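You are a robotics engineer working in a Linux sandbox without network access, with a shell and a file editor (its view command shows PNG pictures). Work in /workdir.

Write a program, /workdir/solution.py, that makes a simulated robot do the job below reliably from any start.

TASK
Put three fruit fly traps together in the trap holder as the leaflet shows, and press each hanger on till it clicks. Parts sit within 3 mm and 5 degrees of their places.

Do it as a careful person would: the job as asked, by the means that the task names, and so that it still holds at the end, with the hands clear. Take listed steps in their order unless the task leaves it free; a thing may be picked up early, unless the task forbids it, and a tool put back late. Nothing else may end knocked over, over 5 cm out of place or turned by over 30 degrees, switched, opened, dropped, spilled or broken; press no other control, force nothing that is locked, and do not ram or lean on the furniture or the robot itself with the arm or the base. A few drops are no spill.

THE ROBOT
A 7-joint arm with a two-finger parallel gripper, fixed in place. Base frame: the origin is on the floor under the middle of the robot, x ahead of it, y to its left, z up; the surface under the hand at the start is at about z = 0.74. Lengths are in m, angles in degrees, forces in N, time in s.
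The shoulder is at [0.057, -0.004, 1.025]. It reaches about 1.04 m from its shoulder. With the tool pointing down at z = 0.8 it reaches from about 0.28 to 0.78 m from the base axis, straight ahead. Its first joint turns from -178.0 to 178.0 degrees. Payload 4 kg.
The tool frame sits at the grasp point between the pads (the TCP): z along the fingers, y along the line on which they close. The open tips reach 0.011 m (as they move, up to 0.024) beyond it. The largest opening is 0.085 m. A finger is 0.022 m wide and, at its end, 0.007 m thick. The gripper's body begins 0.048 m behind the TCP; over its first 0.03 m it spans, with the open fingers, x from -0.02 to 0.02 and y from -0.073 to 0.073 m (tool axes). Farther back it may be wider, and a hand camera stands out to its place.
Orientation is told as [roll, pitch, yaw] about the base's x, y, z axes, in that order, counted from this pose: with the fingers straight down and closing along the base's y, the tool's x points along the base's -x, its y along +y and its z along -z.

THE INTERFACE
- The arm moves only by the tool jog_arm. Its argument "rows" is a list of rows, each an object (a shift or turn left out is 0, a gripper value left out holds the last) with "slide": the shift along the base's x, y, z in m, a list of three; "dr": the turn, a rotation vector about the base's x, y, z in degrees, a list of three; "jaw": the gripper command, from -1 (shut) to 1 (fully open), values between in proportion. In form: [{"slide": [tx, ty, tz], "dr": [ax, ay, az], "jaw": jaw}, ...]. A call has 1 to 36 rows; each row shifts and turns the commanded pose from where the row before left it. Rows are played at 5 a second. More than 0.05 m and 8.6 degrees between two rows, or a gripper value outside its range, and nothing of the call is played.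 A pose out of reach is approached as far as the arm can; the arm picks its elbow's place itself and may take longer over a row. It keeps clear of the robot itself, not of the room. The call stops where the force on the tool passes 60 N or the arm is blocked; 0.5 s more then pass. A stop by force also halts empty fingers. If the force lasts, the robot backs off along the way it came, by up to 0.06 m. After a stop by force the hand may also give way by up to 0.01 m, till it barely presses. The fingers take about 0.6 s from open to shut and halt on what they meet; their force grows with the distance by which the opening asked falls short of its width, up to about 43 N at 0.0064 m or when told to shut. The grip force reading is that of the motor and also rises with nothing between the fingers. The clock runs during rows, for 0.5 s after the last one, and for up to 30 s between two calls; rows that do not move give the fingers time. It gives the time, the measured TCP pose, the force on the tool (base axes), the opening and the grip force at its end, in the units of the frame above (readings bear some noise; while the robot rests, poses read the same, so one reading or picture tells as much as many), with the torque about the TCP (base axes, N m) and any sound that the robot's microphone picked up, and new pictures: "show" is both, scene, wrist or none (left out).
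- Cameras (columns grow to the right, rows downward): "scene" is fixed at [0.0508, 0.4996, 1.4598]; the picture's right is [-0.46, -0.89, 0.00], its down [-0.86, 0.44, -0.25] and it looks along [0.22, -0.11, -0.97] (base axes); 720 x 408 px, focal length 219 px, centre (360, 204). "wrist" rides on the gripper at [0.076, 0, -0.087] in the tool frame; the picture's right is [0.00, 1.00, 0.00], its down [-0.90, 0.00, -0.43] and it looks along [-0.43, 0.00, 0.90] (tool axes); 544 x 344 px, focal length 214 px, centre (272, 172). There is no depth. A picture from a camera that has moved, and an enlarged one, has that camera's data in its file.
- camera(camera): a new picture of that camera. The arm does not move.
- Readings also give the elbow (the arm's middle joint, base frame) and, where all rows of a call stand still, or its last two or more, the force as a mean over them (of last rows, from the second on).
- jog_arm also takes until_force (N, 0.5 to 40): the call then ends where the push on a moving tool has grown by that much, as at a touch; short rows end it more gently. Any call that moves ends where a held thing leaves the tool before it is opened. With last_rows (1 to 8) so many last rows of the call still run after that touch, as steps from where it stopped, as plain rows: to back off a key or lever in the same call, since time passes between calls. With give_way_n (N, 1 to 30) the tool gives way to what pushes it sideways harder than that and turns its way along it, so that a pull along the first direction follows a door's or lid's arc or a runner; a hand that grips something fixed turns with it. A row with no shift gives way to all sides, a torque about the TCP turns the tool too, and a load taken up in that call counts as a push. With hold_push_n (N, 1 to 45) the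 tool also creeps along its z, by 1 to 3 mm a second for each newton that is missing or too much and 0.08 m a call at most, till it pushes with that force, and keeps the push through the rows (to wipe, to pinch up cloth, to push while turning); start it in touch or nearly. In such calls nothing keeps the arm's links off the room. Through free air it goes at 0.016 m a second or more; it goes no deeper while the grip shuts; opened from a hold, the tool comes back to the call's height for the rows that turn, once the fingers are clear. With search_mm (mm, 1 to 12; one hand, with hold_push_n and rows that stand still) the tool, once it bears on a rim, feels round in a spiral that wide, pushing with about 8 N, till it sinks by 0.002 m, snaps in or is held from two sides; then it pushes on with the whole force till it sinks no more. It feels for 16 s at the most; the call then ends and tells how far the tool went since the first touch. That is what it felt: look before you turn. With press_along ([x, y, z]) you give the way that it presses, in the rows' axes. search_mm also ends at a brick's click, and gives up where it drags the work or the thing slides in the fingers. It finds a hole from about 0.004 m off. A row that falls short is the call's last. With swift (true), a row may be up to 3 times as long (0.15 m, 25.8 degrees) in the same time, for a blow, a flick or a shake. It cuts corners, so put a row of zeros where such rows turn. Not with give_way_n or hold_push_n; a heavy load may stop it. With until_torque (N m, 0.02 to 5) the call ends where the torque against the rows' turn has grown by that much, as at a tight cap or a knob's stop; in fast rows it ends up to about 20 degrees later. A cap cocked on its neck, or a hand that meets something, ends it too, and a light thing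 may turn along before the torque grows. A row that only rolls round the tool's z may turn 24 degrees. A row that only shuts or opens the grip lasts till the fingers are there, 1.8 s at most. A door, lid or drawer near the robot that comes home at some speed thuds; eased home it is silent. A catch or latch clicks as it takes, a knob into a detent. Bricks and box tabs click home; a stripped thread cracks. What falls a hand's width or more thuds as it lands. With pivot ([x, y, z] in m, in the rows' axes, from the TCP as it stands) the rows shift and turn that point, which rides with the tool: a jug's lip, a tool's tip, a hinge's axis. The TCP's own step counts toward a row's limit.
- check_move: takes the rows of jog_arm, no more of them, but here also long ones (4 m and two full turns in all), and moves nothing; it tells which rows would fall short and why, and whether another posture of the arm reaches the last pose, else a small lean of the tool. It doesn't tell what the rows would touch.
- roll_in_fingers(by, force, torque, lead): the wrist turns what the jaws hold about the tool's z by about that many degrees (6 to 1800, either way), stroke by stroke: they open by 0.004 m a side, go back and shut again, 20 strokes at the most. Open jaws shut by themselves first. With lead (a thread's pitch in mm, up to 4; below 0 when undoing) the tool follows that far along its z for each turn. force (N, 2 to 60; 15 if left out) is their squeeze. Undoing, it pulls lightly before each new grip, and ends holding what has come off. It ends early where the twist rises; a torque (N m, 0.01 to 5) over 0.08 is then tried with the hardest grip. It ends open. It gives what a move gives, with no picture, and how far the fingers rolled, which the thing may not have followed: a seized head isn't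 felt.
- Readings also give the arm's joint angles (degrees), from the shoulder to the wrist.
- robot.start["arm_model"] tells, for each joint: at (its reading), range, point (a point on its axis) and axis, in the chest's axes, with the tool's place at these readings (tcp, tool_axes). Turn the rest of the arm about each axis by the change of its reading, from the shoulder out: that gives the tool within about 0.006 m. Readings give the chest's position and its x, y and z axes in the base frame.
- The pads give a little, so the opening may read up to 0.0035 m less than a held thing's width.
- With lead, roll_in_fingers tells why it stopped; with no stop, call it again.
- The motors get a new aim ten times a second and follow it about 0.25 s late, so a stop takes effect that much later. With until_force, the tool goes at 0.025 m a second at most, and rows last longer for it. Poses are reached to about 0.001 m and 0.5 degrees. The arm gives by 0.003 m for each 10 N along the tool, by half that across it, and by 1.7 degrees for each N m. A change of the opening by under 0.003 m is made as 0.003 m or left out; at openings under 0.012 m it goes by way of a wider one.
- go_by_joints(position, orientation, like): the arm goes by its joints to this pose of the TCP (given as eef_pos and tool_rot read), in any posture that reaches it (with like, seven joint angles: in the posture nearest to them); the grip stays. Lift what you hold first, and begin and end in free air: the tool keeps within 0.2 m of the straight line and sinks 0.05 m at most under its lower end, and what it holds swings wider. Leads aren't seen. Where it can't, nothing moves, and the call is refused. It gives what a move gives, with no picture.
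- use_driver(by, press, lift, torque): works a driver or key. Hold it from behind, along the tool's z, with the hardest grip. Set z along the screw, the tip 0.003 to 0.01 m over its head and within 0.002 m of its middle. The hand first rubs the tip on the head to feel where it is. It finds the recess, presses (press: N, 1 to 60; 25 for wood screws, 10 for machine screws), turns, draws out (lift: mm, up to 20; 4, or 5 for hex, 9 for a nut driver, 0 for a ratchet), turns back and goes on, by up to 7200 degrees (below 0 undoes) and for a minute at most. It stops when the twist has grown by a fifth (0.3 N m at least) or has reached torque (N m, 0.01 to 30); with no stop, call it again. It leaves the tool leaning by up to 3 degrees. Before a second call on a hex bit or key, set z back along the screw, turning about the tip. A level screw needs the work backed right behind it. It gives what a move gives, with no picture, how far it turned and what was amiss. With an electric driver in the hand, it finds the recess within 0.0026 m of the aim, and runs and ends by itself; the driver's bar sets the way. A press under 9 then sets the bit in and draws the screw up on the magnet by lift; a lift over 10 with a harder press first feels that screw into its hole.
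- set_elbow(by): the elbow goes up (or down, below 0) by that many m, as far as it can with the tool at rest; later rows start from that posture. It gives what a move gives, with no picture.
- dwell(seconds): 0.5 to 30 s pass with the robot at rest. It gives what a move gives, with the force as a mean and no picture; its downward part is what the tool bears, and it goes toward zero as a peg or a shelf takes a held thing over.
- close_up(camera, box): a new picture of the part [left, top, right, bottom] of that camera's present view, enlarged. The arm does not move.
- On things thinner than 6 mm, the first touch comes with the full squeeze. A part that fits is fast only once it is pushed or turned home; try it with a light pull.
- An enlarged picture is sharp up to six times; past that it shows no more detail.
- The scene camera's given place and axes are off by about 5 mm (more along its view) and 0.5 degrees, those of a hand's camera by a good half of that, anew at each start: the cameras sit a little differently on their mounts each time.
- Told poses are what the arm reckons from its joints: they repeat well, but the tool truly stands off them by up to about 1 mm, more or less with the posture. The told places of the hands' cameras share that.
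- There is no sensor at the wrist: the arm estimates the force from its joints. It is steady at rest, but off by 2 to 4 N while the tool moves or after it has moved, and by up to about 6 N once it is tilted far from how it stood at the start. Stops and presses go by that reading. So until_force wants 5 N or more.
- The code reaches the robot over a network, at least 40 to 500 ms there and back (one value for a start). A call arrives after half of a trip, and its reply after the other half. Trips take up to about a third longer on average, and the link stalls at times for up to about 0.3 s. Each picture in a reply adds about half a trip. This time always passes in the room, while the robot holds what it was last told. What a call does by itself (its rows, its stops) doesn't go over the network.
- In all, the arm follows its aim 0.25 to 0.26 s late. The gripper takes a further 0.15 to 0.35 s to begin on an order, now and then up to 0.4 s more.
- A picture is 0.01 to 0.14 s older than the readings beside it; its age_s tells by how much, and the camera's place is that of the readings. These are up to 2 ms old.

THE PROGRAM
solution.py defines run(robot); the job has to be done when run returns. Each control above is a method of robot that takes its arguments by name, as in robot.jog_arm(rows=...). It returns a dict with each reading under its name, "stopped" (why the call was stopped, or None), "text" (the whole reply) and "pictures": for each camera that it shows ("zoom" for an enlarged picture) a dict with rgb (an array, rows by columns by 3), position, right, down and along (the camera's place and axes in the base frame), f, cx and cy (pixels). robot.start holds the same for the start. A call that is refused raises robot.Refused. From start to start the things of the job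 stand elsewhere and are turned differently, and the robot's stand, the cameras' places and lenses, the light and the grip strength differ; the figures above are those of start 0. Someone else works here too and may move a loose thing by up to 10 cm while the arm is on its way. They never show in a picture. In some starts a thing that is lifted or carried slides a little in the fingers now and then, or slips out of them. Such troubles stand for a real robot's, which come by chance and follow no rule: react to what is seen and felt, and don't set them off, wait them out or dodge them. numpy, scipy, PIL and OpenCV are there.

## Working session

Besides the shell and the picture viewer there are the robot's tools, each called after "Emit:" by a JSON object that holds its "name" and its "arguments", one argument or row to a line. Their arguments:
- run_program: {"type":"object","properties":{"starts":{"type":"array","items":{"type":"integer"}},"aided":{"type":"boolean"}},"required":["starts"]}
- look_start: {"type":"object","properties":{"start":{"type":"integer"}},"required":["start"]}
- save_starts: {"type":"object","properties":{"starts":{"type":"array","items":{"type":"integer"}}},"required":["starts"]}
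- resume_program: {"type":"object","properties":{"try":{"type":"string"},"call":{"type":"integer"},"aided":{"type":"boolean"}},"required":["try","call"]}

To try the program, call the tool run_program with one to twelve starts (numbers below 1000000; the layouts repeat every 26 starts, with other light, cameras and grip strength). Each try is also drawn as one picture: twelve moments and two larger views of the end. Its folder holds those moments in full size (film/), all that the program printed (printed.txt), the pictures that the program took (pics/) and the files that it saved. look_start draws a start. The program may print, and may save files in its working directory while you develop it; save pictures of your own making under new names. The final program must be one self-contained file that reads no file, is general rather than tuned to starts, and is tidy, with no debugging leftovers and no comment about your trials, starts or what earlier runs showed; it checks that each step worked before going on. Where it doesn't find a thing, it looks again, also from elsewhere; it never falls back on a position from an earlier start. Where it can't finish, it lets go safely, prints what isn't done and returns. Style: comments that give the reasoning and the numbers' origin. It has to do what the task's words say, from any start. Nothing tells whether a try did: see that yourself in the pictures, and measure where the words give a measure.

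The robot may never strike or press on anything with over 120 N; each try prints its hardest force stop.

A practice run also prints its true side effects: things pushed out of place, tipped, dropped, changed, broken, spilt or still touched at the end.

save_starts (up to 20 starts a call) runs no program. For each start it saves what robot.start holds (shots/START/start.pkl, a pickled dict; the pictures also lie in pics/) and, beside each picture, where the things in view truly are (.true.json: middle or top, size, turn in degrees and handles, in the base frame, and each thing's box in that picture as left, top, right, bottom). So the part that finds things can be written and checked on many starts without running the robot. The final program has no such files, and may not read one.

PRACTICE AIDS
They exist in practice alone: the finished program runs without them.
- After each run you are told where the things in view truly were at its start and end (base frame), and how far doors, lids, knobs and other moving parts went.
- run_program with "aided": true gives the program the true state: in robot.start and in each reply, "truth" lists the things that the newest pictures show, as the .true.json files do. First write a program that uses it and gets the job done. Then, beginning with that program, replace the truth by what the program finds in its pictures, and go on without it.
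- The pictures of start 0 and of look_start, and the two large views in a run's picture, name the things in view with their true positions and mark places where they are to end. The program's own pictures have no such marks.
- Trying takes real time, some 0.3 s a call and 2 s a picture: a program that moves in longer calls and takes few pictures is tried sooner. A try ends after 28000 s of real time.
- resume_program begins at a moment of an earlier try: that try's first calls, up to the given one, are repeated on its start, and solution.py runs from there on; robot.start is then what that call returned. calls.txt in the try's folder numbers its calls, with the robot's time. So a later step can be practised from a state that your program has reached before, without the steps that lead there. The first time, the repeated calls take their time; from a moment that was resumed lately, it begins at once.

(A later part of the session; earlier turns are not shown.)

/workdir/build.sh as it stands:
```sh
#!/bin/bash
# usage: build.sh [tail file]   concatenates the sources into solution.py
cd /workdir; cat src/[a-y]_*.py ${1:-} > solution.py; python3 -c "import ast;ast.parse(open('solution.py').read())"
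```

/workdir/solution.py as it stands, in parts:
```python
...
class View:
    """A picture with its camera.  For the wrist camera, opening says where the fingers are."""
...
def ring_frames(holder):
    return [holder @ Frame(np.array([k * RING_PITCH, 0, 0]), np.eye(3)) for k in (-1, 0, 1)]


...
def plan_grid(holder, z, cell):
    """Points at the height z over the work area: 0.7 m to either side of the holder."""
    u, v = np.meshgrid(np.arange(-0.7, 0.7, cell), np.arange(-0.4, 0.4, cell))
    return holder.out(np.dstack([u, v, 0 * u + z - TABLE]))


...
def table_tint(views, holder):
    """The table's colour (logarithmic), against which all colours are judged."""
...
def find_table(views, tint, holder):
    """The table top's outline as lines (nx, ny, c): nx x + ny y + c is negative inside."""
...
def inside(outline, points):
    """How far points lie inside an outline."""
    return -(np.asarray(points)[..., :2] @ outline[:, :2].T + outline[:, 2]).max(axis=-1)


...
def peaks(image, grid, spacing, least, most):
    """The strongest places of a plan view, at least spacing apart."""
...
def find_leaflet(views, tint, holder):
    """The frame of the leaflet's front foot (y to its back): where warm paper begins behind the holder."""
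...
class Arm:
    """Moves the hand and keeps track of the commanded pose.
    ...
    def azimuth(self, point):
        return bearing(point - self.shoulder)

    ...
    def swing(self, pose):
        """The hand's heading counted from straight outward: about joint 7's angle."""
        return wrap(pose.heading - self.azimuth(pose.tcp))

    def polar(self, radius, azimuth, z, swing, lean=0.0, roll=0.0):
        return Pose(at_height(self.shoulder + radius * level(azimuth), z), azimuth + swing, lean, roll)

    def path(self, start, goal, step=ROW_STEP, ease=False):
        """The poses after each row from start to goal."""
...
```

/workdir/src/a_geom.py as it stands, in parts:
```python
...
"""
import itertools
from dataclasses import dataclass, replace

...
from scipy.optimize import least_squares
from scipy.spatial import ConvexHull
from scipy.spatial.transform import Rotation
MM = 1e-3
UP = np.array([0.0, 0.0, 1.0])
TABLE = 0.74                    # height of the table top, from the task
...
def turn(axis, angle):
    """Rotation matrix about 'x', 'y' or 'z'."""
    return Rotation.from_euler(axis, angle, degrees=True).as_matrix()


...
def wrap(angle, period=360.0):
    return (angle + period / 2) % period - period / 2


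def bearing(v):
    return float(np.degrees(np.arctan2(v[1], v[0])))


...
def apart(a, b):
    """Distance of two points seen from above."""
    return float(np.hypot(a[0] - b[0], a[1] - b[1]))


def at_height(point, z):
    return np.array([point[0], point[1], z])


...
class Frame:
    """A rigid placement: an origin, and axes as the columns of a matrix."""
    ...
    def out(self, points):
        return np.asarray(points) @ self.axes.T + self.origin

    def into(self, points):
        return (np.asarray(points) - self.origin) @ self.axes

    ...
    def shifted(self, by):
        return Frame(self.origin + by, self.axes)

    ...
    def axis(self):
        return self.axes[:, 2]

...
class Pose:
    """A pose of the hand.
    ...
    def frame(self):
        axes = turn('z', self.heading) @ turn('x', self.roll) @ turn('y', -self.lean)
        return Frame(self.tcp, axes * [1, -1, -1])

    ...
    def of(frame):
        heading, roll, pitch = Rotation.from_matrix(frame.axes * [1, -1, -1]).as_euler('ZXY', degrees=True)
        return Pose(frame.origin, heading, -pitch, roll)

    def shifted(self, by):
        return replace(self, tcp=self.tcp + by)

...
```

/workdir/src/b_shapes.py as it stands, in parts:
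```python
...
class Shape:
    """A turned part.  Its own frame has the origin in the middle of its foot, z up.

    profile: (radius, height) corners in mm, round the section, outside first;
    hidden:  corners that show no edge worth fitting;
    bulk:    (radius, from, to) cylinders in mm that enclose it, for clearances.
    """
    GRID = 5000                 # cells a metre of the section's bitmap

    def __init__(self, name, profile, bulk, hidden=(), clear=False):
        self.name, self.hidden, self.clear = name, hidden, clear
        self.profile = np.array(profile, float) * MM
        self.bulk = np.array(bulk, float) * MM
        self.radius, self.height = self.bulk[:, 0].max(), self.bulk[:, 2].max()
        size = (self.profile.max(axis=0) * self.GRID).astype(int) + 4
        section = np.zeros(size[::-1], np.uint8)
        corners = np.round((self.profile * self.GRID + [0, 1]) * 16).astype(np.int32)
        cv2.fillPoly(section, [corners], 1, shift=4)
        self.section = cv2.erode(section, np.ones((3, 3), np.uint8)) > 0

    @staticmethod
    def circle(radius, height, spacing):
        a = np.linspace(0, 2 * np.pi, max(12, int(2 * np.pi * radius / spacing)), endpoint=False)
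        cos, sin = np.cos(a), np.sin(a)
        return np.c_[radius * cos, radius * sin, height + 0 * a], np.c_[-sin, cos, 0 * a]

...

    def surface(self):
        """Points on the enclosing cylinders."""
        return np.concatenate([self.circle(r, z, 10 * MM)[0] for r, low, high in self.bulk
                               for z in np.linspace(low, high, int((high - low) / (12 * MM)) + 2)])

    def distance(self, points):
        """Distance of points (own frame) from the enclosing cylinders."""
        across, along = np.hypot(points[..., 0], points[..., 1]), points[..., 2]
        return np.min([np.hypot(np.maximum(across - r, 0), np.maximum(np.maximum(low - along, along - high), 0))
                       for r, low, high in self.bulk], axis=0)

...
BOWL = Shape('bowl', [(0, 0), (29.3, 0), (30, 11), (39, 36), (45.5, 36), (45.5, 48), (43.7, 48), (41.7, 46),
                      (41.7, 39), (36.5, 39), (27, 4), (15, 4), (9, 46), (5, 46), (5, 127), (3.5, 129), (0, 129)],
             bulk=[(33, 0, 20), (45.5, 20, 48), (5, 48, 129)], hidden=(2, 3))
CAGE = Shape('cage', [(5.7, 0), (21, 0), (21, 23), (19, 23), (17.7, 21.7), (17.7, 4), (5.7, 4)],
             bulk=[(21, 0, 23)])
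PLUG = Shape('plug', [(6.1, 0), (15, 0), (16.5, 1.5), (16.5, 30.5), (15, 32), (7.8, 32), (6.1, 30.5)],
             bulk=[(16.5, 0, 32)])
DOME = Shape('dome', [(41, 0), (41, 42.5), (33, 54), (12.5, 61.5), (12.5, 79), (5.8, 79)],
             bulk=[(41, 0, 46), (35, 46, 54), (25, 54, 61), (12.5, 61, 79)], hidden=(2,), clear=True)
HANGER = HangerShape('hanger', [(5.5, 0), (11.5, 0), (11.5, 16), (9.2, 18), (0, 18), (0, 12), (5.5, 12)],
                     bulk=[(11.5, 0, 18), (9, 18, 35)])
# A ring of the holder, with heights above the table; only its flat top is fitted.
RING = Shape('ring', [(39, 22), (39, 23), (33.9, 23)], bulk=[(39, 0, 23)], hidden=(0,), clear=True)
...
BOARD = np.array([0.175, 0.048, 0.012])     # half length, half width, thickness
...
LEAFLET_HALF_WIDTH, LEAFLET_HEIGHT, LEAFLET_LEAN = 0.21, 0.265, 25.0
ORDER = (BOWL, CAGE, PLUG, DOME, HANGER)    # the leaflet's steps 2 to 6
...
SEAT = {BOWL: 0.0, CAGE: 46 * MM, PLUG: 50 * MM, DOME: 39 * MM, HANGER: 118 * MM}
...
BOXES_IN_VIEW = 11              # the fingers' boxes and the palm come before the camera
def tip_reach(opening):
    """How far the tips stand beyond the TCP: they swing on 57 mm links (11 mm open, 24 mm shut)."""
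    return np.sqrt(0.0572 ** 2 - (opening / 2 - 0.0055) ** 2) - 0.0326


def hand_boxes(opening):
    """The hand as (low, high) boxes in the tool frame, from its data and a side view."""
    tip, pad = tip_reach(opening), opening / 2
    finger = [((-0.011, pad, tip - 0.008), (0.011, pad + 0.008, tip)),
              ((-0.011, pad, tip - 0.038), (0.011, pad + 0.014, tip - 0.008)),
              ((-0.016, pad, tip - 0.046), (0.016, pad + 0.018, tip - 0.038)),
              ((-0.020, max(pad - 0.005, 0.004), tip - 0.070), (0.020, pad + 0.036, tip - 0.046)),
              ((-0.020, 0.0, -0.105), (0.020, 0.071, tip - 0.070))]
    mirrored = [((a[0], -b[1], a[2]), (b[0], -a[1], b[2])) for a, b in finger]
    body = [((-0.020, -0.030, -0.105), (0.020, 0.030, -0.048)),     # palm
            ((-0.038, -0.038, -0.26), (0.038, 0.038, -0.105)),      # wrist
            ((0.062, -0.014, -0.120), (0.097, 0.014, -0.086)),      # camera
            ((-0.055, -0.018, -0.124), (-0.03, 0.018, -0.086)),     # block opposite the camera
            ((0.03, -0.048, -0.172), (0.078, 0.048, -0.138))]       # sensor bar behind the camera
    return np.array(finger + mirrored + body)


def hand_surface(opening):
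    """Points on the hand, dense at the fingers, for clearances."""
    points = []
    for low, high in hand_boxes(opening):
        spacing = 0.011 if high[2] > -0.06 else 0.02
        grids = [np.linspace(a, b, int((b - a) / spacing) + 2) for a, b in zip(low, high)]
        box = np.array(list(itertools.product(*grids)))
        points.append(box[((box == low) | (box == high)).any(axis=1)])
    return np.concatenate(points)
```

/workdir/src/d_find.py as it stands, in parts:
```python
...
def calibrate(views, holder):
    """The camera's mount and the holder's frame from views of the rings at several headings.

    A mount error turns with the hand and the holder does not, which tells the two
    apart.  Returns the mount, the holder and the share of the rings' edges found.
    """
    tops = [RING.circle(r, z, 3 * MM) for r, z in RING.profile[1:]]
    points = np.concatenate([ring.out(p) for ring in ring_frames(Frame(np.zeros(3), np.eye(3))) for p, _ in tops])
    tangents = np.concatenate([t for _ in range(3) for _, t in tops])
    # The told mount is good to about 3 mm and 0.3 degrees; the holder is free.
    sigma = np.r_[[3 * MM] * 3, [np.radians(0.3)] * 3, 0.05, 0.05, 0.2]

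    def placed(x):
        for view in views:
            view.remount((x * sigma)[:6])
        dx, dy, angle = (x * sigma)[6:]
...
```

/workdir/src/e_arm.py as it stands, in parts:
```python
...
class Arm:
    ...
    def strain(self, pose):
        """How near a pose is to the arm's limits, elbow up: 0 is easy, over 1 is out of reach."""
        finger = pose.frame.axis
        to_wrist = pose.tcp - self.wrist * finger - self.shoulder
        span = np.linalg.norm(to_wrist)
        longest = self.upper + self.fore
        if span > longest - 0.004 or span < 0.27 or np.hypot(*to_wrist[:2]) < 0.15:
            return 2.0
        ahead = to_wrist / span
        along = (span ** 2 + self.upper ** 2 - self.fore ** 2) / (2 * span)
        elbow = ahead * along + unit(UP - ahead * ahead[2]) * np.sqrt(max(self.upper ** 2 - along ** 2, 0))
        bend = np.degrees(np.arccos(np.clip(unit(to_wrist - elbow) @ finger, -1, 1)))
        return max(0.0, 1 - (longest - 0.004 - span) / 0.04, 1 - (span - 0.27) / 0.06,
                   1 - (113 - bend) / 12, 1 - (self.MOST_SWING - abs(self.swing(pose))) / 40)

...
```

View /workdir/m1.png

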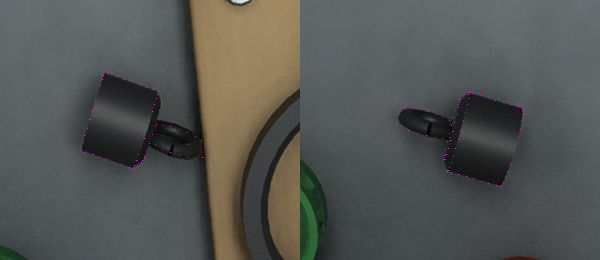

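```bash
cd /workdir && python3 - <<'E'
import re
s=open('src/b_shapes.py').read()
# shapes get a grip band; surfaces get caps; hand_surface is replaced by box distances
s=s.replace('''    bulk:    (radius, from, to) cylinders in mm that enclose it, for clearances.
    """''','''    bulk:    (radius, from, to) cylinders in mm that enclose it, for clearances;
    band:    (width, from, to) in mm of the straight stretch by which it is gripped.
    """''')
s=s.replace('''    def __init__(self, name, profile, bulk, hidden=(), clear=False):
        self.name, self.hidden, self.clear = name, hidden, clear
''','''    def __init__(self, name, profile, bulk, band=(0, 0, 0), hidden=(), clear=False):
        self.name, self.hidden, self.clear = name, hidden, clear
        self.width, *self.band = np.array(band) * MM
''')
s=s.replace('''        self.section = cv2.erode(section, np.ones((3, 3), np.uint8)) > 0
''','''        self.section = cv2.erode(section, np.ones((3, 3), np.uint8)) > 0
        walls = [(r, z) for r, low, high in self.bulk
                 for z in np.linspace(low, high, int((high - low) / (12 * MM)) + 2)]
        tops = [(inner, high) for r, _, high in self.bulk for inner in np.arange(r - 10 * MM, 0, -10 * MM)]
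        self.surface = np.concatenate([self.circle(r, z, 8 * MM)[0] for r, z in walls + tops])
''')
s=s[:s.index('    def surface(self):')]+s[s.index('    def distance(self, points):'):]
s=s.replace("(5, 48, 129)], hidden=(2, 3))","(5, 48, 129)], band=(10, 95, 127), hidden=(2, 3))")
s=s.replace("bulk=[(21, 0, 23)])","bulk=[(21, 0, 23)], band=(42, 0, 23))")
s=s.replace("bulk=[(16.5, 0, 32)])","bulk=[(16.5, 0, 32)], band=(33, 1, 31))")
s=s.replace("(12.5, 61, 79)], hidden=(2,), clear=True)","(12.5, 61, 79)], band=(25, 62, 79),\n             hidden=(2,), clear=True)")
s=s.replace("bulk=[(11.5, 0, 18), (9, 18, 35)])","bulk=[(11.5, 0, 18), (9, 18, 35)], band=(23, 0, 16))")
s=s[:s.index('\n\ndef hand_surface')]
s=s.replace('''            ((-0.038, -0.038, -0.26), (0.038, 0.038, -0.105)),      # wrist
''','''            ((-0.038, -0.038, -0.20), (0.038, 0.038, -0.105)),      # the gripper's motor
            ((-0.050, -0.050, -0.36), (0.050, 0.050, -0.20)),       # wrist
''')
s=s.replace("def hand_boxes(opening):","@functools.lru_cache(maxsize=64)\ndef hand_boxes(opening):")
open('src/b_shapes.py','w').write(s)
s=open('src/a_geom.py').read()
s=s.replace("import itertools\n","import functools\nimport itertools\n").replace("from scipy.spatial import ConvexHull","from scipy.spatial import ConvexHull, cKDTree")
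open('src/a_geom.py','w').write(s)
E
cat > src/f_plan.py <<'E'


# ---------------------------------------------------------------- room to move

@dataclass(eq=False)
class Thing:
    shape: Shape
    frame: Frame

    @property
    def middle(self):
        return self.frame.out([0, 0, min(self.shape.height / 2, 0.03)])

    @property
    def points(self):
        return self.frame.out(self.shape.surface)

    @property
    def upright(self):
        return self.frame.tilt < 10


@dataclass(frozen=True)
class Hold:
    """How the hand holds a part.

    The pads' middle line crosses the part's axis at height above its foot, inset
    behind the tips, and at the angle pitch (0: along the axis, from its top).
    """
    shape: Shape
    pitch: float
    height: float
    inset: float

    def hand(self, frame, spin):
        """The hand's frame on a part that has this frame, turned about the part's axis by spin."""
        axes = turn('z', spin) @ turn('y', -self.pitch) * [1, -1, -1]
        return frame @ Frame(self.height * UP - axes[:, 2] * (tip_reach(self.shape.width) - self.inset), axes)

    @property
    def contact(self):
        """The length over which each pad (22 mm wide) lies on the part."""
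        along = np.arange(*self.shape.band, 0.5 * MM) - self.height
        across, depth = along * np.sin(np.radians(self.pitch)), along * np.cos(np.radians(self.pitch)) + self.inset
        return 0.5 * MM * np.sum((np.abs(across) < 10.5 * MM) & (depth > 0) & (depth < 30 * MM))

    @functools.cached_property
    def cost(self):
        """A long contact is safest, and a hand along the axis needs the least room."""
        return 1 - min(self.contact, 22 * MM) / (22 * MM) + abs(wrap(self.pitch, 90)) / 100


@functools.lru_cache(maxsize=None)
def holds(shape):
    """All firm holds on a part, best first."""
    heights = np.arange(shape.band[0] + 1.5 * MM, shape.band[1], 2 * MM)
    every = [Hold(shape, *choice) for choice in
             itertools.product(range(-140, 141, 10), heights, (1.5 * MM, 5 * MM, 9 * MM))]
    return sorted((hold for hold in every if hold.contact >= 7 * MM), key=lambda hold: hold.cost)


@dataclass(frozen=True)
class Site:
    """A part's frame at which the hand is to take or leave it.

    spins: the turns of the hand about the part's axis that will do;
    snug:  points that the hand may come close to, since their place is well known.
    """
    frame: Frame
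    spins: tuple = tuple(range(0, 360, 15))
    snug: np.ndarray = None


def hand_room(cloud, hand, opening):
    """The least distance of the hand from the points, up to 3 cm; behind the palm 5 mm count for nothing."""
    local = hand.into(cloud)
    local = local[(np.abs(local - [0.02, 0, -0.16]) < [0.11, 0.11, 0.23]).all(axis=1), None]
    if not len(local):
        return 0.03
    boxes = hand_boxes(opening)
    gaps = np.linalg.norm(np.maximum(np.maximum(boxes[:, 0] - local, local - boxes[:, 1]), 0), axis=2).min(axis=0)
    gaps[BOXES_IN_VIEW:] -= 5 * MM
    return min(0.03, gaps.min())


def hand_height(hand, opening):
    """How far the hand stays above the table; behind the palm 8 mm count for nothing."""
    lowest = (hand_boxes(opening) * hand.axes[2]).min(axis=1).sum(axis=1) + hand.origin[2] - TABLE
    lowest[BOXES_IN_VIEW:] -= 8 * MM
    return lowest.min()


class Scene:
    """What stands where, and how the hand can get at it."""
    PLAY = 14 * MM              # the jaws open this much wider than a part

    def __init__(self, arm, holder, leaflet, outline):
        self.arm, self.holder, self.leaflet, self.outline = arm, holder, leaflet, outline
        self.loose = []
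        self.traps = [[] for _ in range(3)]         # the parts put in so far, ring by ring
        u, v = np.meshgrid(np.linspace(-BOARD[0], BOARD[0], 45), np.linspace(-BOARD[1], BOARD[1], 13))
        fixed = [holder.out(np.c_[u.flat, v.flat, 0 * u.ravel() + BOARD[2]])]
        fixed += [ring.out(RING.surface) for ring in ring_frames(holder)]
        if leaflet is not None:
            # The sheet is placed to about 1 cm, so it is taken as that much nearer and larger.
            u, z = np.meshgrid(np.linspace(-1, 1, 31) * (LEAFLET_HALF_WIDTH + 0.01),
                               np.linspace(0, LEAFLET_HEIGHT + 0.01, 20))
            fixed.append(leaflet.out(np.c_[u.flat, z.ravel() * np.tan(np.radians(LEAFLET_LEAN)) - 0.01, z.flat]))
        self.fixed = np.concatenate(fixed)

    def seat(self, shape, ring):
        """The frame that a part is to have in a trap; a hanger's eye then lies along the holder."""
        trap = self.traps[ring]
        foot = trap[0].frame.origin if trap else ring_frames(self.holder)[ring].origin
        return Frame(at_height(foot, TABLE + BOARD[2] + SEAT[shape]), self.holder.axes)

    def cloud(self, without=(), built=()):
        """Points on everything; built: shapes that are taken as already in all three traps."""
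        things = [thing for thing in self.loose + sum(self.traps, []) if thing not in without]
        things += [Thing(shape, self.seat(shape, ring)) for shape in built for ring in range(3)]
        return np.concatenate([self.fixed] + [thing.points for thing in things])

    def on_table(self, points):
        """Where a loose part's middle can be."""
        allowed = inside(self.outline, points) > 0.015
        if self.leaflet is not None:
            local = self.leaflet.into(points)
            allowed &= (np.abs(local[..., 0]) > LEAFLET_HALF_WIDTH + 0.02) | (local[..., 1] < -0.003)
        return allowed

    def free_spots(self, thing, count=6):
        """Places on the table within easy reach, with room round them also once the traps stand."""
        grid = plan_grid(self.holder, TABLE, 0.02)
        room = cKDTree(self.cloud([thing], ORDER)[:, :2]).query(grid[..., :2])[0]
        radius = np.linalg.norm((grid - self.arm.shoulder)[..., :2], axis=2)
        merit = np.minimum(room, 0.11) - 0.04 * np.linalg.norm(grid - thing.middle, axis=2) + 0.05
        merit *= (self.on_table(grid) & (inside(self.outline, grid) > 0.04 + thing.shape.radius)
                  & (radius > 0.36) & (radius < 0.64) & (room > thing.shape.radius + 0.025))
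        return peaks(merit, grid, 0.07, 0, count)

    @staticmethod
    def lift(shape, hand):
        """How far above a grip the hand waits: its tips are then 3 cm over the part."""
        return 0.06

    def access(self, hold, site, cloud, limit=np.inf):
        """(cost, pose) of the best way to have the hand on a part at a site; (inf, None) if there is none."""
        shape, best = hold.shape, (limit, None)
        opening = shape.width + self.PLAY
        own = site.frame.out(shape.surface[np.hypot(*shape.surface[:, :2].T) > shape.width / 2 + MM])
        snug = own if site.snug is None else np.r_[own, site.snug]
        near = cloud[np.linalg.norm(cloud - site.frame.origin, axis=1) < 0.45]
        options = []
        for spin in site.spins:
            hand = hold.hand(site.frame, spin)
            if hand.axis[2] > -0.6 or hand_height(hand, shape.width) < 1.9 * MM:     # within 53 degrees of down
                continue
            pose = Pose.of(hand)
            strain = max(self.arm.strain(pose), self.arm.strain(pose.shifted(self.lift(shape, hand) * UP)))
            if strain < 1:
                turning = abs(self.arm.swing(pose) - self.arm.swing(self.arm.aim))
                options.append((strain ** 2 + turning / 900 + abs(pose.roll) / 60, spin, hand, pose))
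        for cost, _, hand, pose in sorted(options, key=lambda option: option[:2]):
            if cost >= best[0]:
                break
            if min(hand_room(snug, hand, width) for width in (shape.width, opening)) < 1.9 * MM:
                continue
            room = min(hand_room(near, hand.shifted(up * UP), opening) for up in (0, 0.03))
            cost += 1.5 * max(0.0, 1 - room / 0.018) ** 2
            if room > 2.5 * MM and cost < best[0]:
                best = cost, pose
        return best if best[1] else (np.inf, None)

    def plan(self, shape, source, targets, cloud, later=None):
        """The cheapest (cost, hold, taking pose, leaving pose, target) from a source to one of the targets."""
        best = (np.inf, None, None, None, None)
        for hold in holds(shape):
            if hold.cost >= best[0]:
                break
            # The hand keeps its angle to the part's axis, and can lean by about 50 degrees either way.
            fitting = [t for t in targets if abs(abs(hold.pitch) - t.frame.tilt) < 54]
            if not fitting or abs(abs(hold.pitch) - source.frame.tilt) > 54:
                continue
            first, take = self.access(hold, source, cloud, best[0] - hold.cost)
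            for target in fitting if take else ():
                second, leave = self.access(hold, target, cloud if later is None else later,
                                            best[0] - hold.cost - first)
                if leave:
                    best = hold.cost + first + second, hold, take, leave, target
        return best

    def route(self, goal, opening, held=None):
        """Waypoints to the goal: up, across and down, as low as keeps 15 mm from everything.

        held: (shape, its frame in the hand).  Far out the arm can't rise much, so it may also draw in.
        """
        arm, cloud = self.arm, self.cloud()

        def room(pose):
            hand = pose.frame
            gap = min(hand_room(cloud, hand, opening), hand_height(hand, opening))
            if held is not None:
                gap = min(gap, held[0].distance((hand @ held[1]).into(cloud)).min())
            return gap

        def raised(pose, z, limit):
            return arm.polar(min(arm.radius(pose.tcp), limit), arm.azimuth(pose.tcp), z, arm.swing(pose),
                             pose.lean, pose.roll)

        start = arm.aim
        margins = min(0.015, room(start) - 2 * MM), 0.015, min(0.015, room(goal) - 2 * MM)
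        most = max(1.0, arm.strain(start) + 0.01)
        for z in np.arange(max(start.tcp[2], goal.tcp[2]), max(1.16, start.tcp[2] + 0.01), 0.02):
            for limit in (1.0, 0.76, 0.7, 0.62, 0.54):
                way = [raised(start, z, limit), raised(goal, z, limit), goal]
                legs = [arm.path(a, b, 0.02) for a, b in zip([start] + way, way)]
                if all(arm.strain(pose) < most for leg in legs for pose in leg) and \
                        all(room(pose) > margin for leg, margin in zip(legs, margins) for pose in leg):
                    return way
        return None
E
./build.sh && cat > dev/t5.py <<'E'
import sys,pickle,time,json;sys.path.insert(0,'/workdir')
from solution import *
np.set_printoptions(precision=3,suppress=True,linewidth=200)
def load(i):
    D=pickle.load(open(f'/workdir/dev/D{i}.pkl','rb'));H=Frame(*D['H'])
    S=pickle.load(open(f'/workdir/shots/{i}/start.pkl','rb'))
    class R: start=S
    a=Arm(R)
    vs=[View(p,.085,D['mount']) for p in D['survey']];tint=table_tint(vs,H)
    sc=Scene(a,H,find_leaflet(vs,tint,H),find_table(vs,tint,H))
    for t in D['truth']:
        s=[s for s in ORDER if s.name in t['name']]
        if not s: continue
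        s=s[0];ax=turn('z',t['yaw'] if t['yaw']!=64 else 154)@turn('y',t['tilt'])
        sc.loose.append(Thing(s,Frame(np.array(t['centre'])-ax[:,2]*s.height/2,ax)))
        if s is HANGER: sc.loose[-1].frame.origin[2]=TABLE+.0115
        else: sc.loose[-1].frame.origin[2]=TABLE
    return a,sc
def d(a,p): return f"(sw{a.swing(p):.0f} l{p.lean:.0f} r{p.roll:.0f})"
if __name__=='__main__':
  for i in [0,2,3,5,6,8,10]:
    a,sc=load(i);t0=time.time();print('start',i)
    for s in ORDER:
        for ring in range(3):
            res=[]
            for t in [t for t in sc.loose if t.shape is s]:
                seat=sc.seat(s,ring)
                if s is HANGER:
                    tg=[Site(Frame(p,np.eye(3))) for p in sc.free_spots(t)]
                    res.append((sc.plan(s,Site(t.frame),tg,sc.cloud([t])),t))
                else:
                    snug=np.concatenate([q.points for q in sc.traps[ring]]) if sc.traps[ring] else None
                    res.append((sc.plan(s,Site(t.frame),[Site(seat,snug=snug)],sc.cloud([t]+sc.traps[ring])),t))
            (c,h,take,leave,_),t=min(res,key=lambda r:r[0][0])
            if h is None or c>1.2 or (i==0 and ring==0): print('  ',s.name,sc.holder.into(t.middle)[:2],f'r{a.radius(t.middle):.2f}',*([f'c{c:.2f} p{h.pitch} h{h.height*1e3:.0f} i{h.inset*1e3:.0f} k{h.contact*1e3:.0f}',d(a,take),d(a,leave)] if h else ['NONE']))
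            sc.loose.remove(t);sc.traps[ring].append(Thing(s,sc.seat(s,ring)))
    print('  t',round(time.time()-t0))
E
python3 dev/t5.py
```

```text
Still running in the background as job /tmp/bash_jobs.1000/73b0cdef5b25 (pid 1928).
```

```bash
cd /workdir && cat /tmp/bash_jobs.1000/73b0cdef5b25/stdout; kill -- -$(cat /tmp/bash_jobs.1000/73b0cdef5b25/pid); cat > /tmp/p.py <<'E'
import sys;sys.path.insert(0,'/workdir/dev')
from t5 import *
import cProfile,pstats
a,sc=load(0)
print([len(holds(s)) for s in ORDER],[len(s.surface) for s in ORDER],len(sc.cloud()))
t=[t for t in sc.loose if t.shape is CAGE][0]
sc.traps[0].append(Thing(BOWL,sc.seat(BOWL,0)))
cProfile.run("r=sc.plan(CAGE,Site(t.frame),[Site(sc.seat(CAGE,0),snug=sc.traps[0][0].points)],sc.cloud([t]+sc.traps[0]))",'/tmp/prof')
print(r[:2]);pstats.Stats('/tmp/prof').sort_stats('cumtime').print_stats(14)
E
timeout 200 python3 /tmp/p.py | cut -c1-150
```

```text
[1330, 911, 1245, 648, 636] [424, 72, 60, 431, 84] 4832
(np.float64(0.7146548819751388), Hold(shape=<solution.Shape object at 0x7f99adabe990>, pitch=-30, height=np.float64(0.0175), inset=0.00900000000000000
Fri Dec 25 09:23:39 2026    /tmp/prof

         1008624 function calls (1007332 primitive calls) in 5.797 seconds

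   Ordered by: cumulative time
   List reduced from 109 to 14 due to restriction <14>

   ncalls  tottime  percall  cumtime  percall filename:lineno(function)
        1    0.000    0.000    5.866    5.866 {built-in method builtins.exec}
        1    0.000    0.000    5.866    5.866 <string>:1(<module>)
        1    0.014    0.014    5.865    5.865 /workdir/solution.py:1022(plan)
      316    0.230    0.001    5.809    0.018 /workdir/solution.py:994(access)
     6768    0.298    0.000    1.744    0.000 /workdir/solution.py:781(strain)
    35472    1.116    0.000    1.402    0.000 /workdir/solution.py:36(turn)
     3384    0.423    0.000    1.156    0.000 /workdir/solution.py:116(of)
     7584    0.275    0.000    1.092    0.000 /workdir/solution.py:883(hand)
 2038/746    0.005    0.000    1.039    0.001 {built-in method builtins.min}
     1492    0.605    0.000    1.028    0.001 /workdir/solution.py:922(hand_room)
     6768    0.233    0.000    1.022    0.000 /workdir/solution.py:111(frame)
     1929    0.003    0.000    0.782    0.000 /workdir/solution.py:1014(<genexpr>)
    49036    0.612    0.000    0.612    0.000 {method 'reduce' of 'numpy.ufunc' objects}
```

```bash
cd /workdir && python3 - <<'E'
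s=open('src/a_geom.py').read()
s=s.replace('''    return Rotation.from_euler(axis, angle, degrees=True).as_matrix()
''','''    i, j = {'x': (1, 2), 'y': (2, 0), 'z': (0, 1)}[axis]
    matrix, cos, sin = np.eye(3), math.cos(math.radians(angle)), math.sin(math.radians(angle))
    matrix[i, i], matrix[i, j], matrix[j, i], matrix[j, j] = cos, -sin, sin, cos
    return matrix
''').replace("import itertools\n","import itertools\nimport math\n")
s=s.replace('''    return float(np.degrees(np.arctan2(v[1], v[0])))''','''    return math.degrees(math.atan2(v[1], v[0]))''')
s=s.replace('''    return float(np.hypot(a[0] - b[0], a[1] - b[1]))''','''    return math.hypot(a[0] - b[0], a[1] - b[1])''')
s=s.replace('''        heading, roll, pitch = Rotation.from_matrix(frame.axes * [1, -1, -1]).as_euler('ZXY', degrees=True)
        return Pose(frame.origin, heading, -pitch, roll)
''','''        x, y, z = frame.axes.T
        return Pose(frame.origin, bearing(y) + 90, bearing([-z[2], x[2]]), -math.degrees(math.asin(y[2])))
''')
s=s.replace('''    @property
    def frame(self):
        axes = turn('z', self.heading)''','''    @functools.cached_property
    def frame(self):
        axes = turn('z', self.heading)''')
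open('src/a_geom.py','w').write(s)

s=open('src/f_plan.py').read()
a=s.index('    @functools.cached_property\n    def cost');b=s.index('def hand_room')
s=s[:a]+'''    @functools.cached_property
    def cost(self):
        """A long contact is safest, and a hand square to the part needs the least room."""
        return 1 - min(self.contact, 22 * MM) / (22 * MM) + abs(wrap(self.pitch, 90)) / 40


@functools.lru_cache(maxsize=None)
def holds(shape):
    """The firm holds on a part that keep the fingers off its wider portions, best first."""
    low, high = shape.band
    heights = np.arange(low + 1.5 * MM, high, 2 * MM if high - low < 25 * MM else 3.5 * MM)
    pitches = [sign * pitch for pitch in (10, 20, 30, 40, 50, 70, 90, 130, 140) for sign in (1, -1)]
    every = [Hold(shape, *choice) for choice in itertools.product(pitches, heights, (1.5 * MM, 5 * MM, 9 * MM))]
    every += [Hold(shape, 0, height, 0) for height in heights + 0.5 * MM]
    wider = shape.surface[np.hypot(*shape.surface[:, :2].T) > shape.width / 2 + MM]
    return sorted((hold for hold in every if hold.contact >= 7 * MM and hold.clears(ORIGIN, wider)),
                  key=lambda hold: hold.cost)


@dataclass(frozen=True, eq=False)
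class Site:
    """A part's frame at which the hand is to take or leave it.

    spins: the turns of the hand about the part's axis that will do;
    trap:  the parts round the same axis, whose place is so well known that the hand may come close.
    """
    frame: Frame
    spins: tuple = tuple(range(0, 360, 15))
    trap: tuple = ()


'''+s[b:]
s=s.replace('''    @property
    def contact(self):''','''    def clears(self, frame, points):
        """Whether the hand, shut or opened, stays 2 mm from points that lie round the part's axis."""
        hand = self.hand(frame, 0)
        return all(hand_room(points, hand, self.shape.width + play) > 1.9 * MM for play in (0, PLAY))

    @property
    def contact(self):''')
s=s.replace('''    PLAY = 14 * MM              # the jaws open this much wider than a part

''','\n').replace('''room to move

''','''room to move

PLAY = 14 * MM                  # the jaws open this much wider than a part
LIFT = 0.06                     # the hand waits this far above a grip: its tips are then 3 cm over the part


''')
a=s.index('    @staticmethod\n    def lift');b=s.index('    def route')
s=s[:a]+'''    def approaches(self, hold, site):
        """(cost, spin) for each spin that the arm can reach, cheapest first."""
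        options = []
        for spin in site.spins:
            hand = hold.hand(site.frame, spin)
            if hand.axis[2] < -0.6:         # leaning by over 53 degrees, the hand would meet the table
                pose = Pose.of(hand)
                strain = max(self.arm.strain(pose), self.arm.strain(pose.shifted(LIFT * UP)))
                turning = abs(self.arm.swing(pose) - self.arm.swing(self.arm.aim))
                if strain < 1:
                    options.append((strain ** 2 + turning / 900 + abs(pose.roll) / 60, spin))
        return sorted(options)

    def access(self, hold, site, options, cloud, limit):
        """(cost, pose) of the best of the options with room for the hand; no pose if none costs under limit."""
        best = limit, None
        if site.trap and not hold.clears(site.frame, np.concatenate([thing.points for thing in site.trap])):
            return best
        for cost, spin in options:
            if cost >= best[0]:
                break
            hand = hold.hand(site.frame, spin)
            if hand_height(hand, hold.shape.width) > 1.9 * MM:
                room = min(hand_room(cloud, hand.shifted(up * UP), hold.shape.width + PLAY) for up in (0, 0.03))
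                cost += 1.5 * max(0.0, 1 - room / 0.018) ** 2
                if room > 2.5 * MM and cost < best[0]:
                    best = cost, Pose.of(hand)
        return best

    def plan(self, shape, source, targets, cloud):
        """The cheapest way to bring a part from a source to one of the targets, or None."""
        best, limit, known = None, np.inf, {}
        near = {site: cloud[np.linalg.norm(cloud - site.frame.origin, axis=1) < 0.42] for site in [source] + targets}
        for hold in holds(shape):
            if hold.cost >= limit:
                break
            if hold.pitch not in known:     # the reach hardly depends on the rest of the hold
                known[hold.pitch] = {site: self.approaches(hold, site) for site in [source] + targets}
            options = known[hold.pitch]
            least = min((options[site][0][0] for site in targets if options[site]), default=np.inf)
            if least == np.inf:
                continue
            first, take = self.access(hold, source, options[source], near[source], limit - hold.cost - least)
            for site in targets if take else ():
                second, leave = self.access(hold, site, options[site], near[site], limit - hold.cost - first)
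                if leave:
                    limit = hold.cost + first + second
                    best = Plan(limit, hold, take, leave, site)
        return best

'''+s[b:]
s=s.replace('''def hand_room(''','''@dataclass(frozen=True)
class Plan:
    cost: float
    hold: Hold
    take: Pose
    leave: Pose
    target: Site


def hand_room(''')
open('src/f_plan.py','w').write(s)
s=open('src/a_geom.py').read()
s=s.replace('''@dataclass(frozen=True)
class Pose:''','''ORIGIN = Frame(np.zeros(3), np.eye(3))


@dataclass(frozen=True)
class Pose:''')
open('src/a_geom.py','w').write(s)
s=open('src/d_find.py').read()
s=s.replace("ring_frames(Frame(np.zeros(3), np.eye(3)))","ring_frames(ORIGIN)")
open('src/d_find.py','w').write(s)
s=open('dev/t5.py').read()
s=s[:s.index("                    snug=")]+'''                    res.append((sc.plan(s,Site(t.frame),[Site(seat,trap=tuple(sc.traps[ring]))],sc.cloud([t]+sc.traps[ring])),t))
            P,t=min(res,key=lambda r:r[0].cost if r[0] else 99);h=P and P.hold
            if not P or P.cost>(2 if s is HANGER else 1) or (i==0 and ring==0): print('  ',s.name,sc.holder.into(t.middle)[:2],f'r{a.radius(t.middle):.2f}',*([f'c{P.cost:.2f} p{h.pitch} h{h.height*1e3:.0f} i{h.inset*1e3:.0f} k{h.contact*1e3:.0f}',d(a,P.take),d(a,P.leave)] if h else ['NONE']),flush=True)
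            sc.loose.remove(t);sc.traps[ring].append(Thing(s,sc.seat(s,ring)))
    print('  t',round(time.time()-t0))
'''
open('dev/t5.py','w').write(s)
E
./build.sh; python3 -c "
from solution import *
p=Pose(np.zeros(3),33,-41,17);print(Pose.of(p.frame))"; OMP_NUM_THREADS=1 timeout 500 python3 dev/t5.py
```

```text
Pose(tcp=array([0., 0., 0.]), heading=32.99999999999999, lean=-40.99999999999999, roll=17.0)
start 0
   bowl [-0.335 -0.151] r0.62 c0.12 p0 h97 i0 k30 (sw121 l0 r-0) (sw115 l0 r-0)
   cage [ 0.01  -0.184] r0.43 c1.05 p10 h18 i2 k7 (sw119 l10 r-0) (sw115 l10 r-0)
   cage [-0.218 -0.146] r0.55 c1.06 p10 h18 i2 k7 (sw114 l10 r-0) (sw112 l10 r-0)
   cage [0.008 0.122] r0.73 c1.15 p10 h18 i2 k7 (sw31 l10 r-0) (sw123 l10 r-0)
   plug [ 0.099 -0.108] r0.50 c1.76 p-50 h30 i5 k8 (sw117 l-50 r-0) (sw114 l-50 r-0)
   plug [-0.133 -0.236] r0.43 c1.82 p-40 h30 i5 k7 (sw112 l-40 r-0) (sw110 l-40 r-0)
   plug [-0.156  0.131] r0.78 c2.13 p40 h30 i5 k7 (sw-39 l40 r-0) (sw94 l40 r-0)
   dome [0.316 0.008] r0.65 c0.47 p0 h64 i0 k14 (sw112 l0 r-0) (sw115 l0 r-0)
   hanger [ 0.345 -0.158] r0.51 NONE
   hanger [-0.071 -0.203] r0.43 NONE
   hanger [ 0.411 -0.026] r0.66 NONE
  t 16
start 2
   cage [ 0.151 -0.107] r0.50 c1.04 p10 h18 i2 k7 (sw75 l10 r-0) (sw116 l10 r-0)
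   cage [-0.06   0.087] r0.69 c1.60 p10 h18 i2 k7 (sw-3 l10 r-0) (sw113 l10 r-0)
   plug [-0.221  0.019] r0.67 c1.70 p-50 h30 i5 k8 (sw119 l-50 r-0) (sw118 l-50 r-0)
   plug [ 0.154 -0.194] r0.42 c1.75 p-40 h30 i5 k7 (sw115 l-40 r-0) (sw114 l-40 r-0)
   plug [ 0.231 -0.244] r0.40 c1.74 p50 h30 i5 k8 (sw97 l50 r-0) (sw99 l50 r-0)
   dome [0.453 0.067] r0.78 c1.09 p20 h76 i9 k13 (sw17 l20 r-0) (sw113 l20 r-0)
   hanger [0.195 0.019] r0.64 NONE
   hanger [ 0.006 -0.232] r0.37 NONE
   hanger [0.099 0.081] r0.68 NONE
  t 24
start 3
   plug [-0.251 -0.236] r0.53 c1.67 p-50 h30 i5 k8 (sw75 l-50 r-0) (sw100 l-50 r-0)
   plug [-0.129 -0.188] r0.51 c1.70 p50 h30 i5 k8 (sw77 l50 r-0) (sw22 l50 r-0)
   plug [-0.143 -0.114] r0.58 c1.67 p50 h30 i5 k8 (sw50 l50 r-0) (sw79 l50 r-0)
   hanger [0.051 0.068] r0.71 NONE
   hanger [ 0.074 -0.091] r0.55 NONE
   hanger [0.198 0.028] r0.68 NONE
  t 13
start 5
   plug [-0.073 -0.172] r0.39 c1.64 p-50 h30 i5 k8 (sw115 l-50 r-0) (sw116 l-50 r-0)
   plug [ 0.038 -0.097] r0.45 c1.69 p-40 h30 i5 k7 (sw117 l-40 r-0) (sw114 l-40 r-0)
   plug [-0.381 -0.062] r0.65 c1.70 p50 h30 i5 k8 (sw77 l50 r-0) (sw100 l50 r-0)
   hanger [-0.081 -0.094] r0.47 NONE
   hanger [ 0.119 -0.086] r0.46 NONE
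   hanger [ 0.264 -0.239] r0.38 NONE
  t 19
start 6
   cage [-0.393 -0.082] r0.60 c1.00 p10 h18 i2 k7 (sw116 l10 r-0) (sw115 l10 r-0)
   cage [-0.076 -0.231] r0.28 c1.02 p10 h18 i2 k7 (sw127 l10 r-0) (sw114 l10 r-0)
   cage [ 0.046 -0.22 ] r0.26 c1.03 p30 h16 i9 k18 (sw124 l30 r-0) (sw114 l30 r-0)
   plug [-0.092 -0.115] r0.39 c1.71 p-50 h30 i5 k8 (sw122 l-50 r-0) (sw113 l-50 r-0)
   plug [ 0.124 -0.152] r0.33 c1.77 p40 h30 i5 k7 (sw102 l40 r-0) (sw115 l40 r-0)
   plug [ 0.033 -0.075] r0.40 c2.13 p40 h30 i5 k7 (sw54 l40 r-0) (sw115 l40 r-0)
   hanger [0.13  0.104] r0.59 NONE
   hanger [ 0.284 -0.239] r0.33 NONE
   hanger [ 0.183 -0.148] r0.35 NONE
  t 38
start 8
   cage [-0.129 -0.202] r0.42 c1.05 p-10 h18 i2 k7 (sw122 l-10 r-0) (sw113 l-10 r-0)
   cage [ 0.096 -0.147] r0.41 c1.05 p-10 h18 i2 k7 (sw124 l-10 r-0) (sw125 l-10 r-0)
   cage [ 0.194 -0.204] r0.36 c1.05 p-10 h18 i2 k7 (sw110 l-10 r-0) (sw123 l-10 r-0)
   plug [-0.272  0.023] r0.68 c1.75 p-50 h30 i5 k8 (sw118 l-50 r-0) (sw112 l-50 r-0)
   plug [-0.066 -0.17 ] r0.42 c1.80 p-40 h30 i5 k7 (sw123 l-40 r-0) (sw124 l-40 r-0)
   plug [-0.24  -0.076] r0.58 c1.79 p-40 h30 i5 k7 (sw123 l-40 r-0) (sw122 l-40 r-0)
   hanger [0.065 0.066] r0.62 NONE
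   hanger [0.052 0.099] r0.65 NONE
   hanger [-0.136 -0.129] r0.48 NONE
  t 11
start 10
   cage [-0.117  0.098] r0.59 c1.06 p-10 h18 i2 k7 (sw-45 l-10 r-0) (sw-115 l-10 r-0)
   plug [-0.004 -0.178] r0.31 c1.68 p50 h30 i5 k8 (sw-122 l50 r-0) (sw-116 l50 r-0)
   plug [-0.081 -0.104] r0.38 c1.73 p-40 h30 i5 k7 (sw-115 l-40 r-0) (sw-113 l-40 r-0)
   plug [-0.19   0.128] r0.63 c1.76 p40 h30 i5 k7 (sw-89 l40 r-0) (sw-117 l40 r-0)
   hanger [0.026 0.063] r0.55 NONE
   hanger [ 0.058 -0.175] r0.33 NONE
   hanger [0.367 0.118] r0.73 NONE
  t 16
```

```bash
cd /workdir && python3 - <<'E'
s=open('src/f_plan.py').read()
s=s.replace("heights = np.arange(low + 1.5 * MM, high, 2 * MM if high - low < 25 * MM else 3.5 * MM)","heights = np.arange(max(low, high - 23 * MM) + 0.5 * MM, high, MM)")
s=s.replace("(1.5 * MM, 5 * MM, 9 * MM))]","(1.5 * MM, 8 * MM))]").replace("for height in heights + 0.5 * MM]","for height in heights]")
s=s.replace("hold.contact >= 7 * MM","hold.contact > 6.7 * MM")
s=s.replace('''                turning = abs(self.arm.swing(pose) - self.arm.swing(self.arm.aim))
                if strain < 1:
                    options.append((strain ** 2 + turning / 900 + abs(pose.roll) / 60, spin))''','''                swing = self.arm.swing(pose)
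                effort = abs(swing - self.arm.swing(self.arm.aim)) / 1200 + (swing / 350) ** 2 + abs(pose.roll) / 60
                if strain < 1:
                    options.append((strain ** 2 + effort, spin))''')
open('src/f_plan.py','w').write(s)
s=open('src/e_arm.py').read()
s=s.replace("span < 0.27 or","span < 0.24 or").replace("1 - (span - 0.27) / 0.06","1 - (span - 0.24) / 0.05")
open('src/e_arm.py','w').write(s)
E
./build.sh; OMP_NUM_THREADS=1 timeout 500 python3 dev/t5.py
```

```text
start 0
   bowl [-0.335 -0.151] r0.62 c0.24 p0 h105 i0 k22 (sw46 l0 r-0) (sw55 l0 r-0)
   cage [-0.218 -0.146] r0.55 c0.92 p0 h16 i0 k7 (sw54 l0 r-0) (sw55 l0 r-0)
   cage [0.008 0.122] r0.73 c1.13 p10 h16 i2 k8 (sw31 l10 r-0) (sw48 l10 r-0)
   plug [-0.133 -0.236] r0.43 c0.83 p0 h22 i0 k9 (sw53 l0 r-0) (sw55 l0 r-0)
   plug [-0.156  0.131] r0.78 c1.92 p10 h31 i8 k8 (sw6 l10 r-0) (sw48 l10 r-0)
   dome [ 0.5   -0.163] r0.60 c0.56 p0 h64 i0 k15 (sw52 l0 r-0) (sw55 l0 r-0)
   hanger [ 0.345 -0.158] r0.51 c1.93 p-40 h10 i2 k7 (sw68 l50 r0) (sw51 l-40 r-0)
   hanger [-0.071 -0.203] r0.43 NONE
   hanger [ 0.411 -0.026] r0.66 NONE
  t 21
start 2
   cage [-0.06   0.087] r0.69 c1.60 p10 h16 i2 k8 (sw-3 l10 r-0) (sw53 l10 r-0)
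   dome [0.453 0.067] r0.78 c1.12 p20 h68 i2 k13 (sw17 l20 r-0) (sw53 l20 r-0)
   hanger [0.195 0.019] r0.64 NONE
   hanger [0.099 0.081] r0.68 NONE
  t 28
start 3
   hanger [0.051 0.068] r0.71 NONE
   hanger [ 0.074 -0.091] r0.55 NONE
   hanger [0.198 0.028] r0.68 NONE
  t 15
start 5
   hanger [ 0.264 -0.239] r0.38 c2.03 p-40 h10 i2 k7 (sw-103 l50 r0) (sw54 l-40 r-0)
   hanger [ 0.119 -0.086] r0.46 NONE
  t 18
start 6
   cage [ 0.046 -0.22 ] r0.26 c1.09 p-10 h16 i2 k8 (sw47 l-10 r-0) (sw53 l-10 r-0)
   plug [ 0.033 -0.075] r0.40 c1.06 p0 h22 i0 k9 (sw-7 l0 r-0) (sw53 l0 r-0)
   hanger [0.13  0.104] r0.59 NONE
   hanger [ 0.183 -0.148] r0.35 NONE
  t 32
start 8
   hanger [0.065 0.066] r0.62 NONE
   hanger [0.052 0.099] r0.65 NONE
   hanger [-0.136 -0.129] r0.48 NONE
  t 12
start 10
   hanger [0.026 0.063] r0.55 NONE
   hanger [ 0.058 -0.175] r0.33 NONE
  t 20
```

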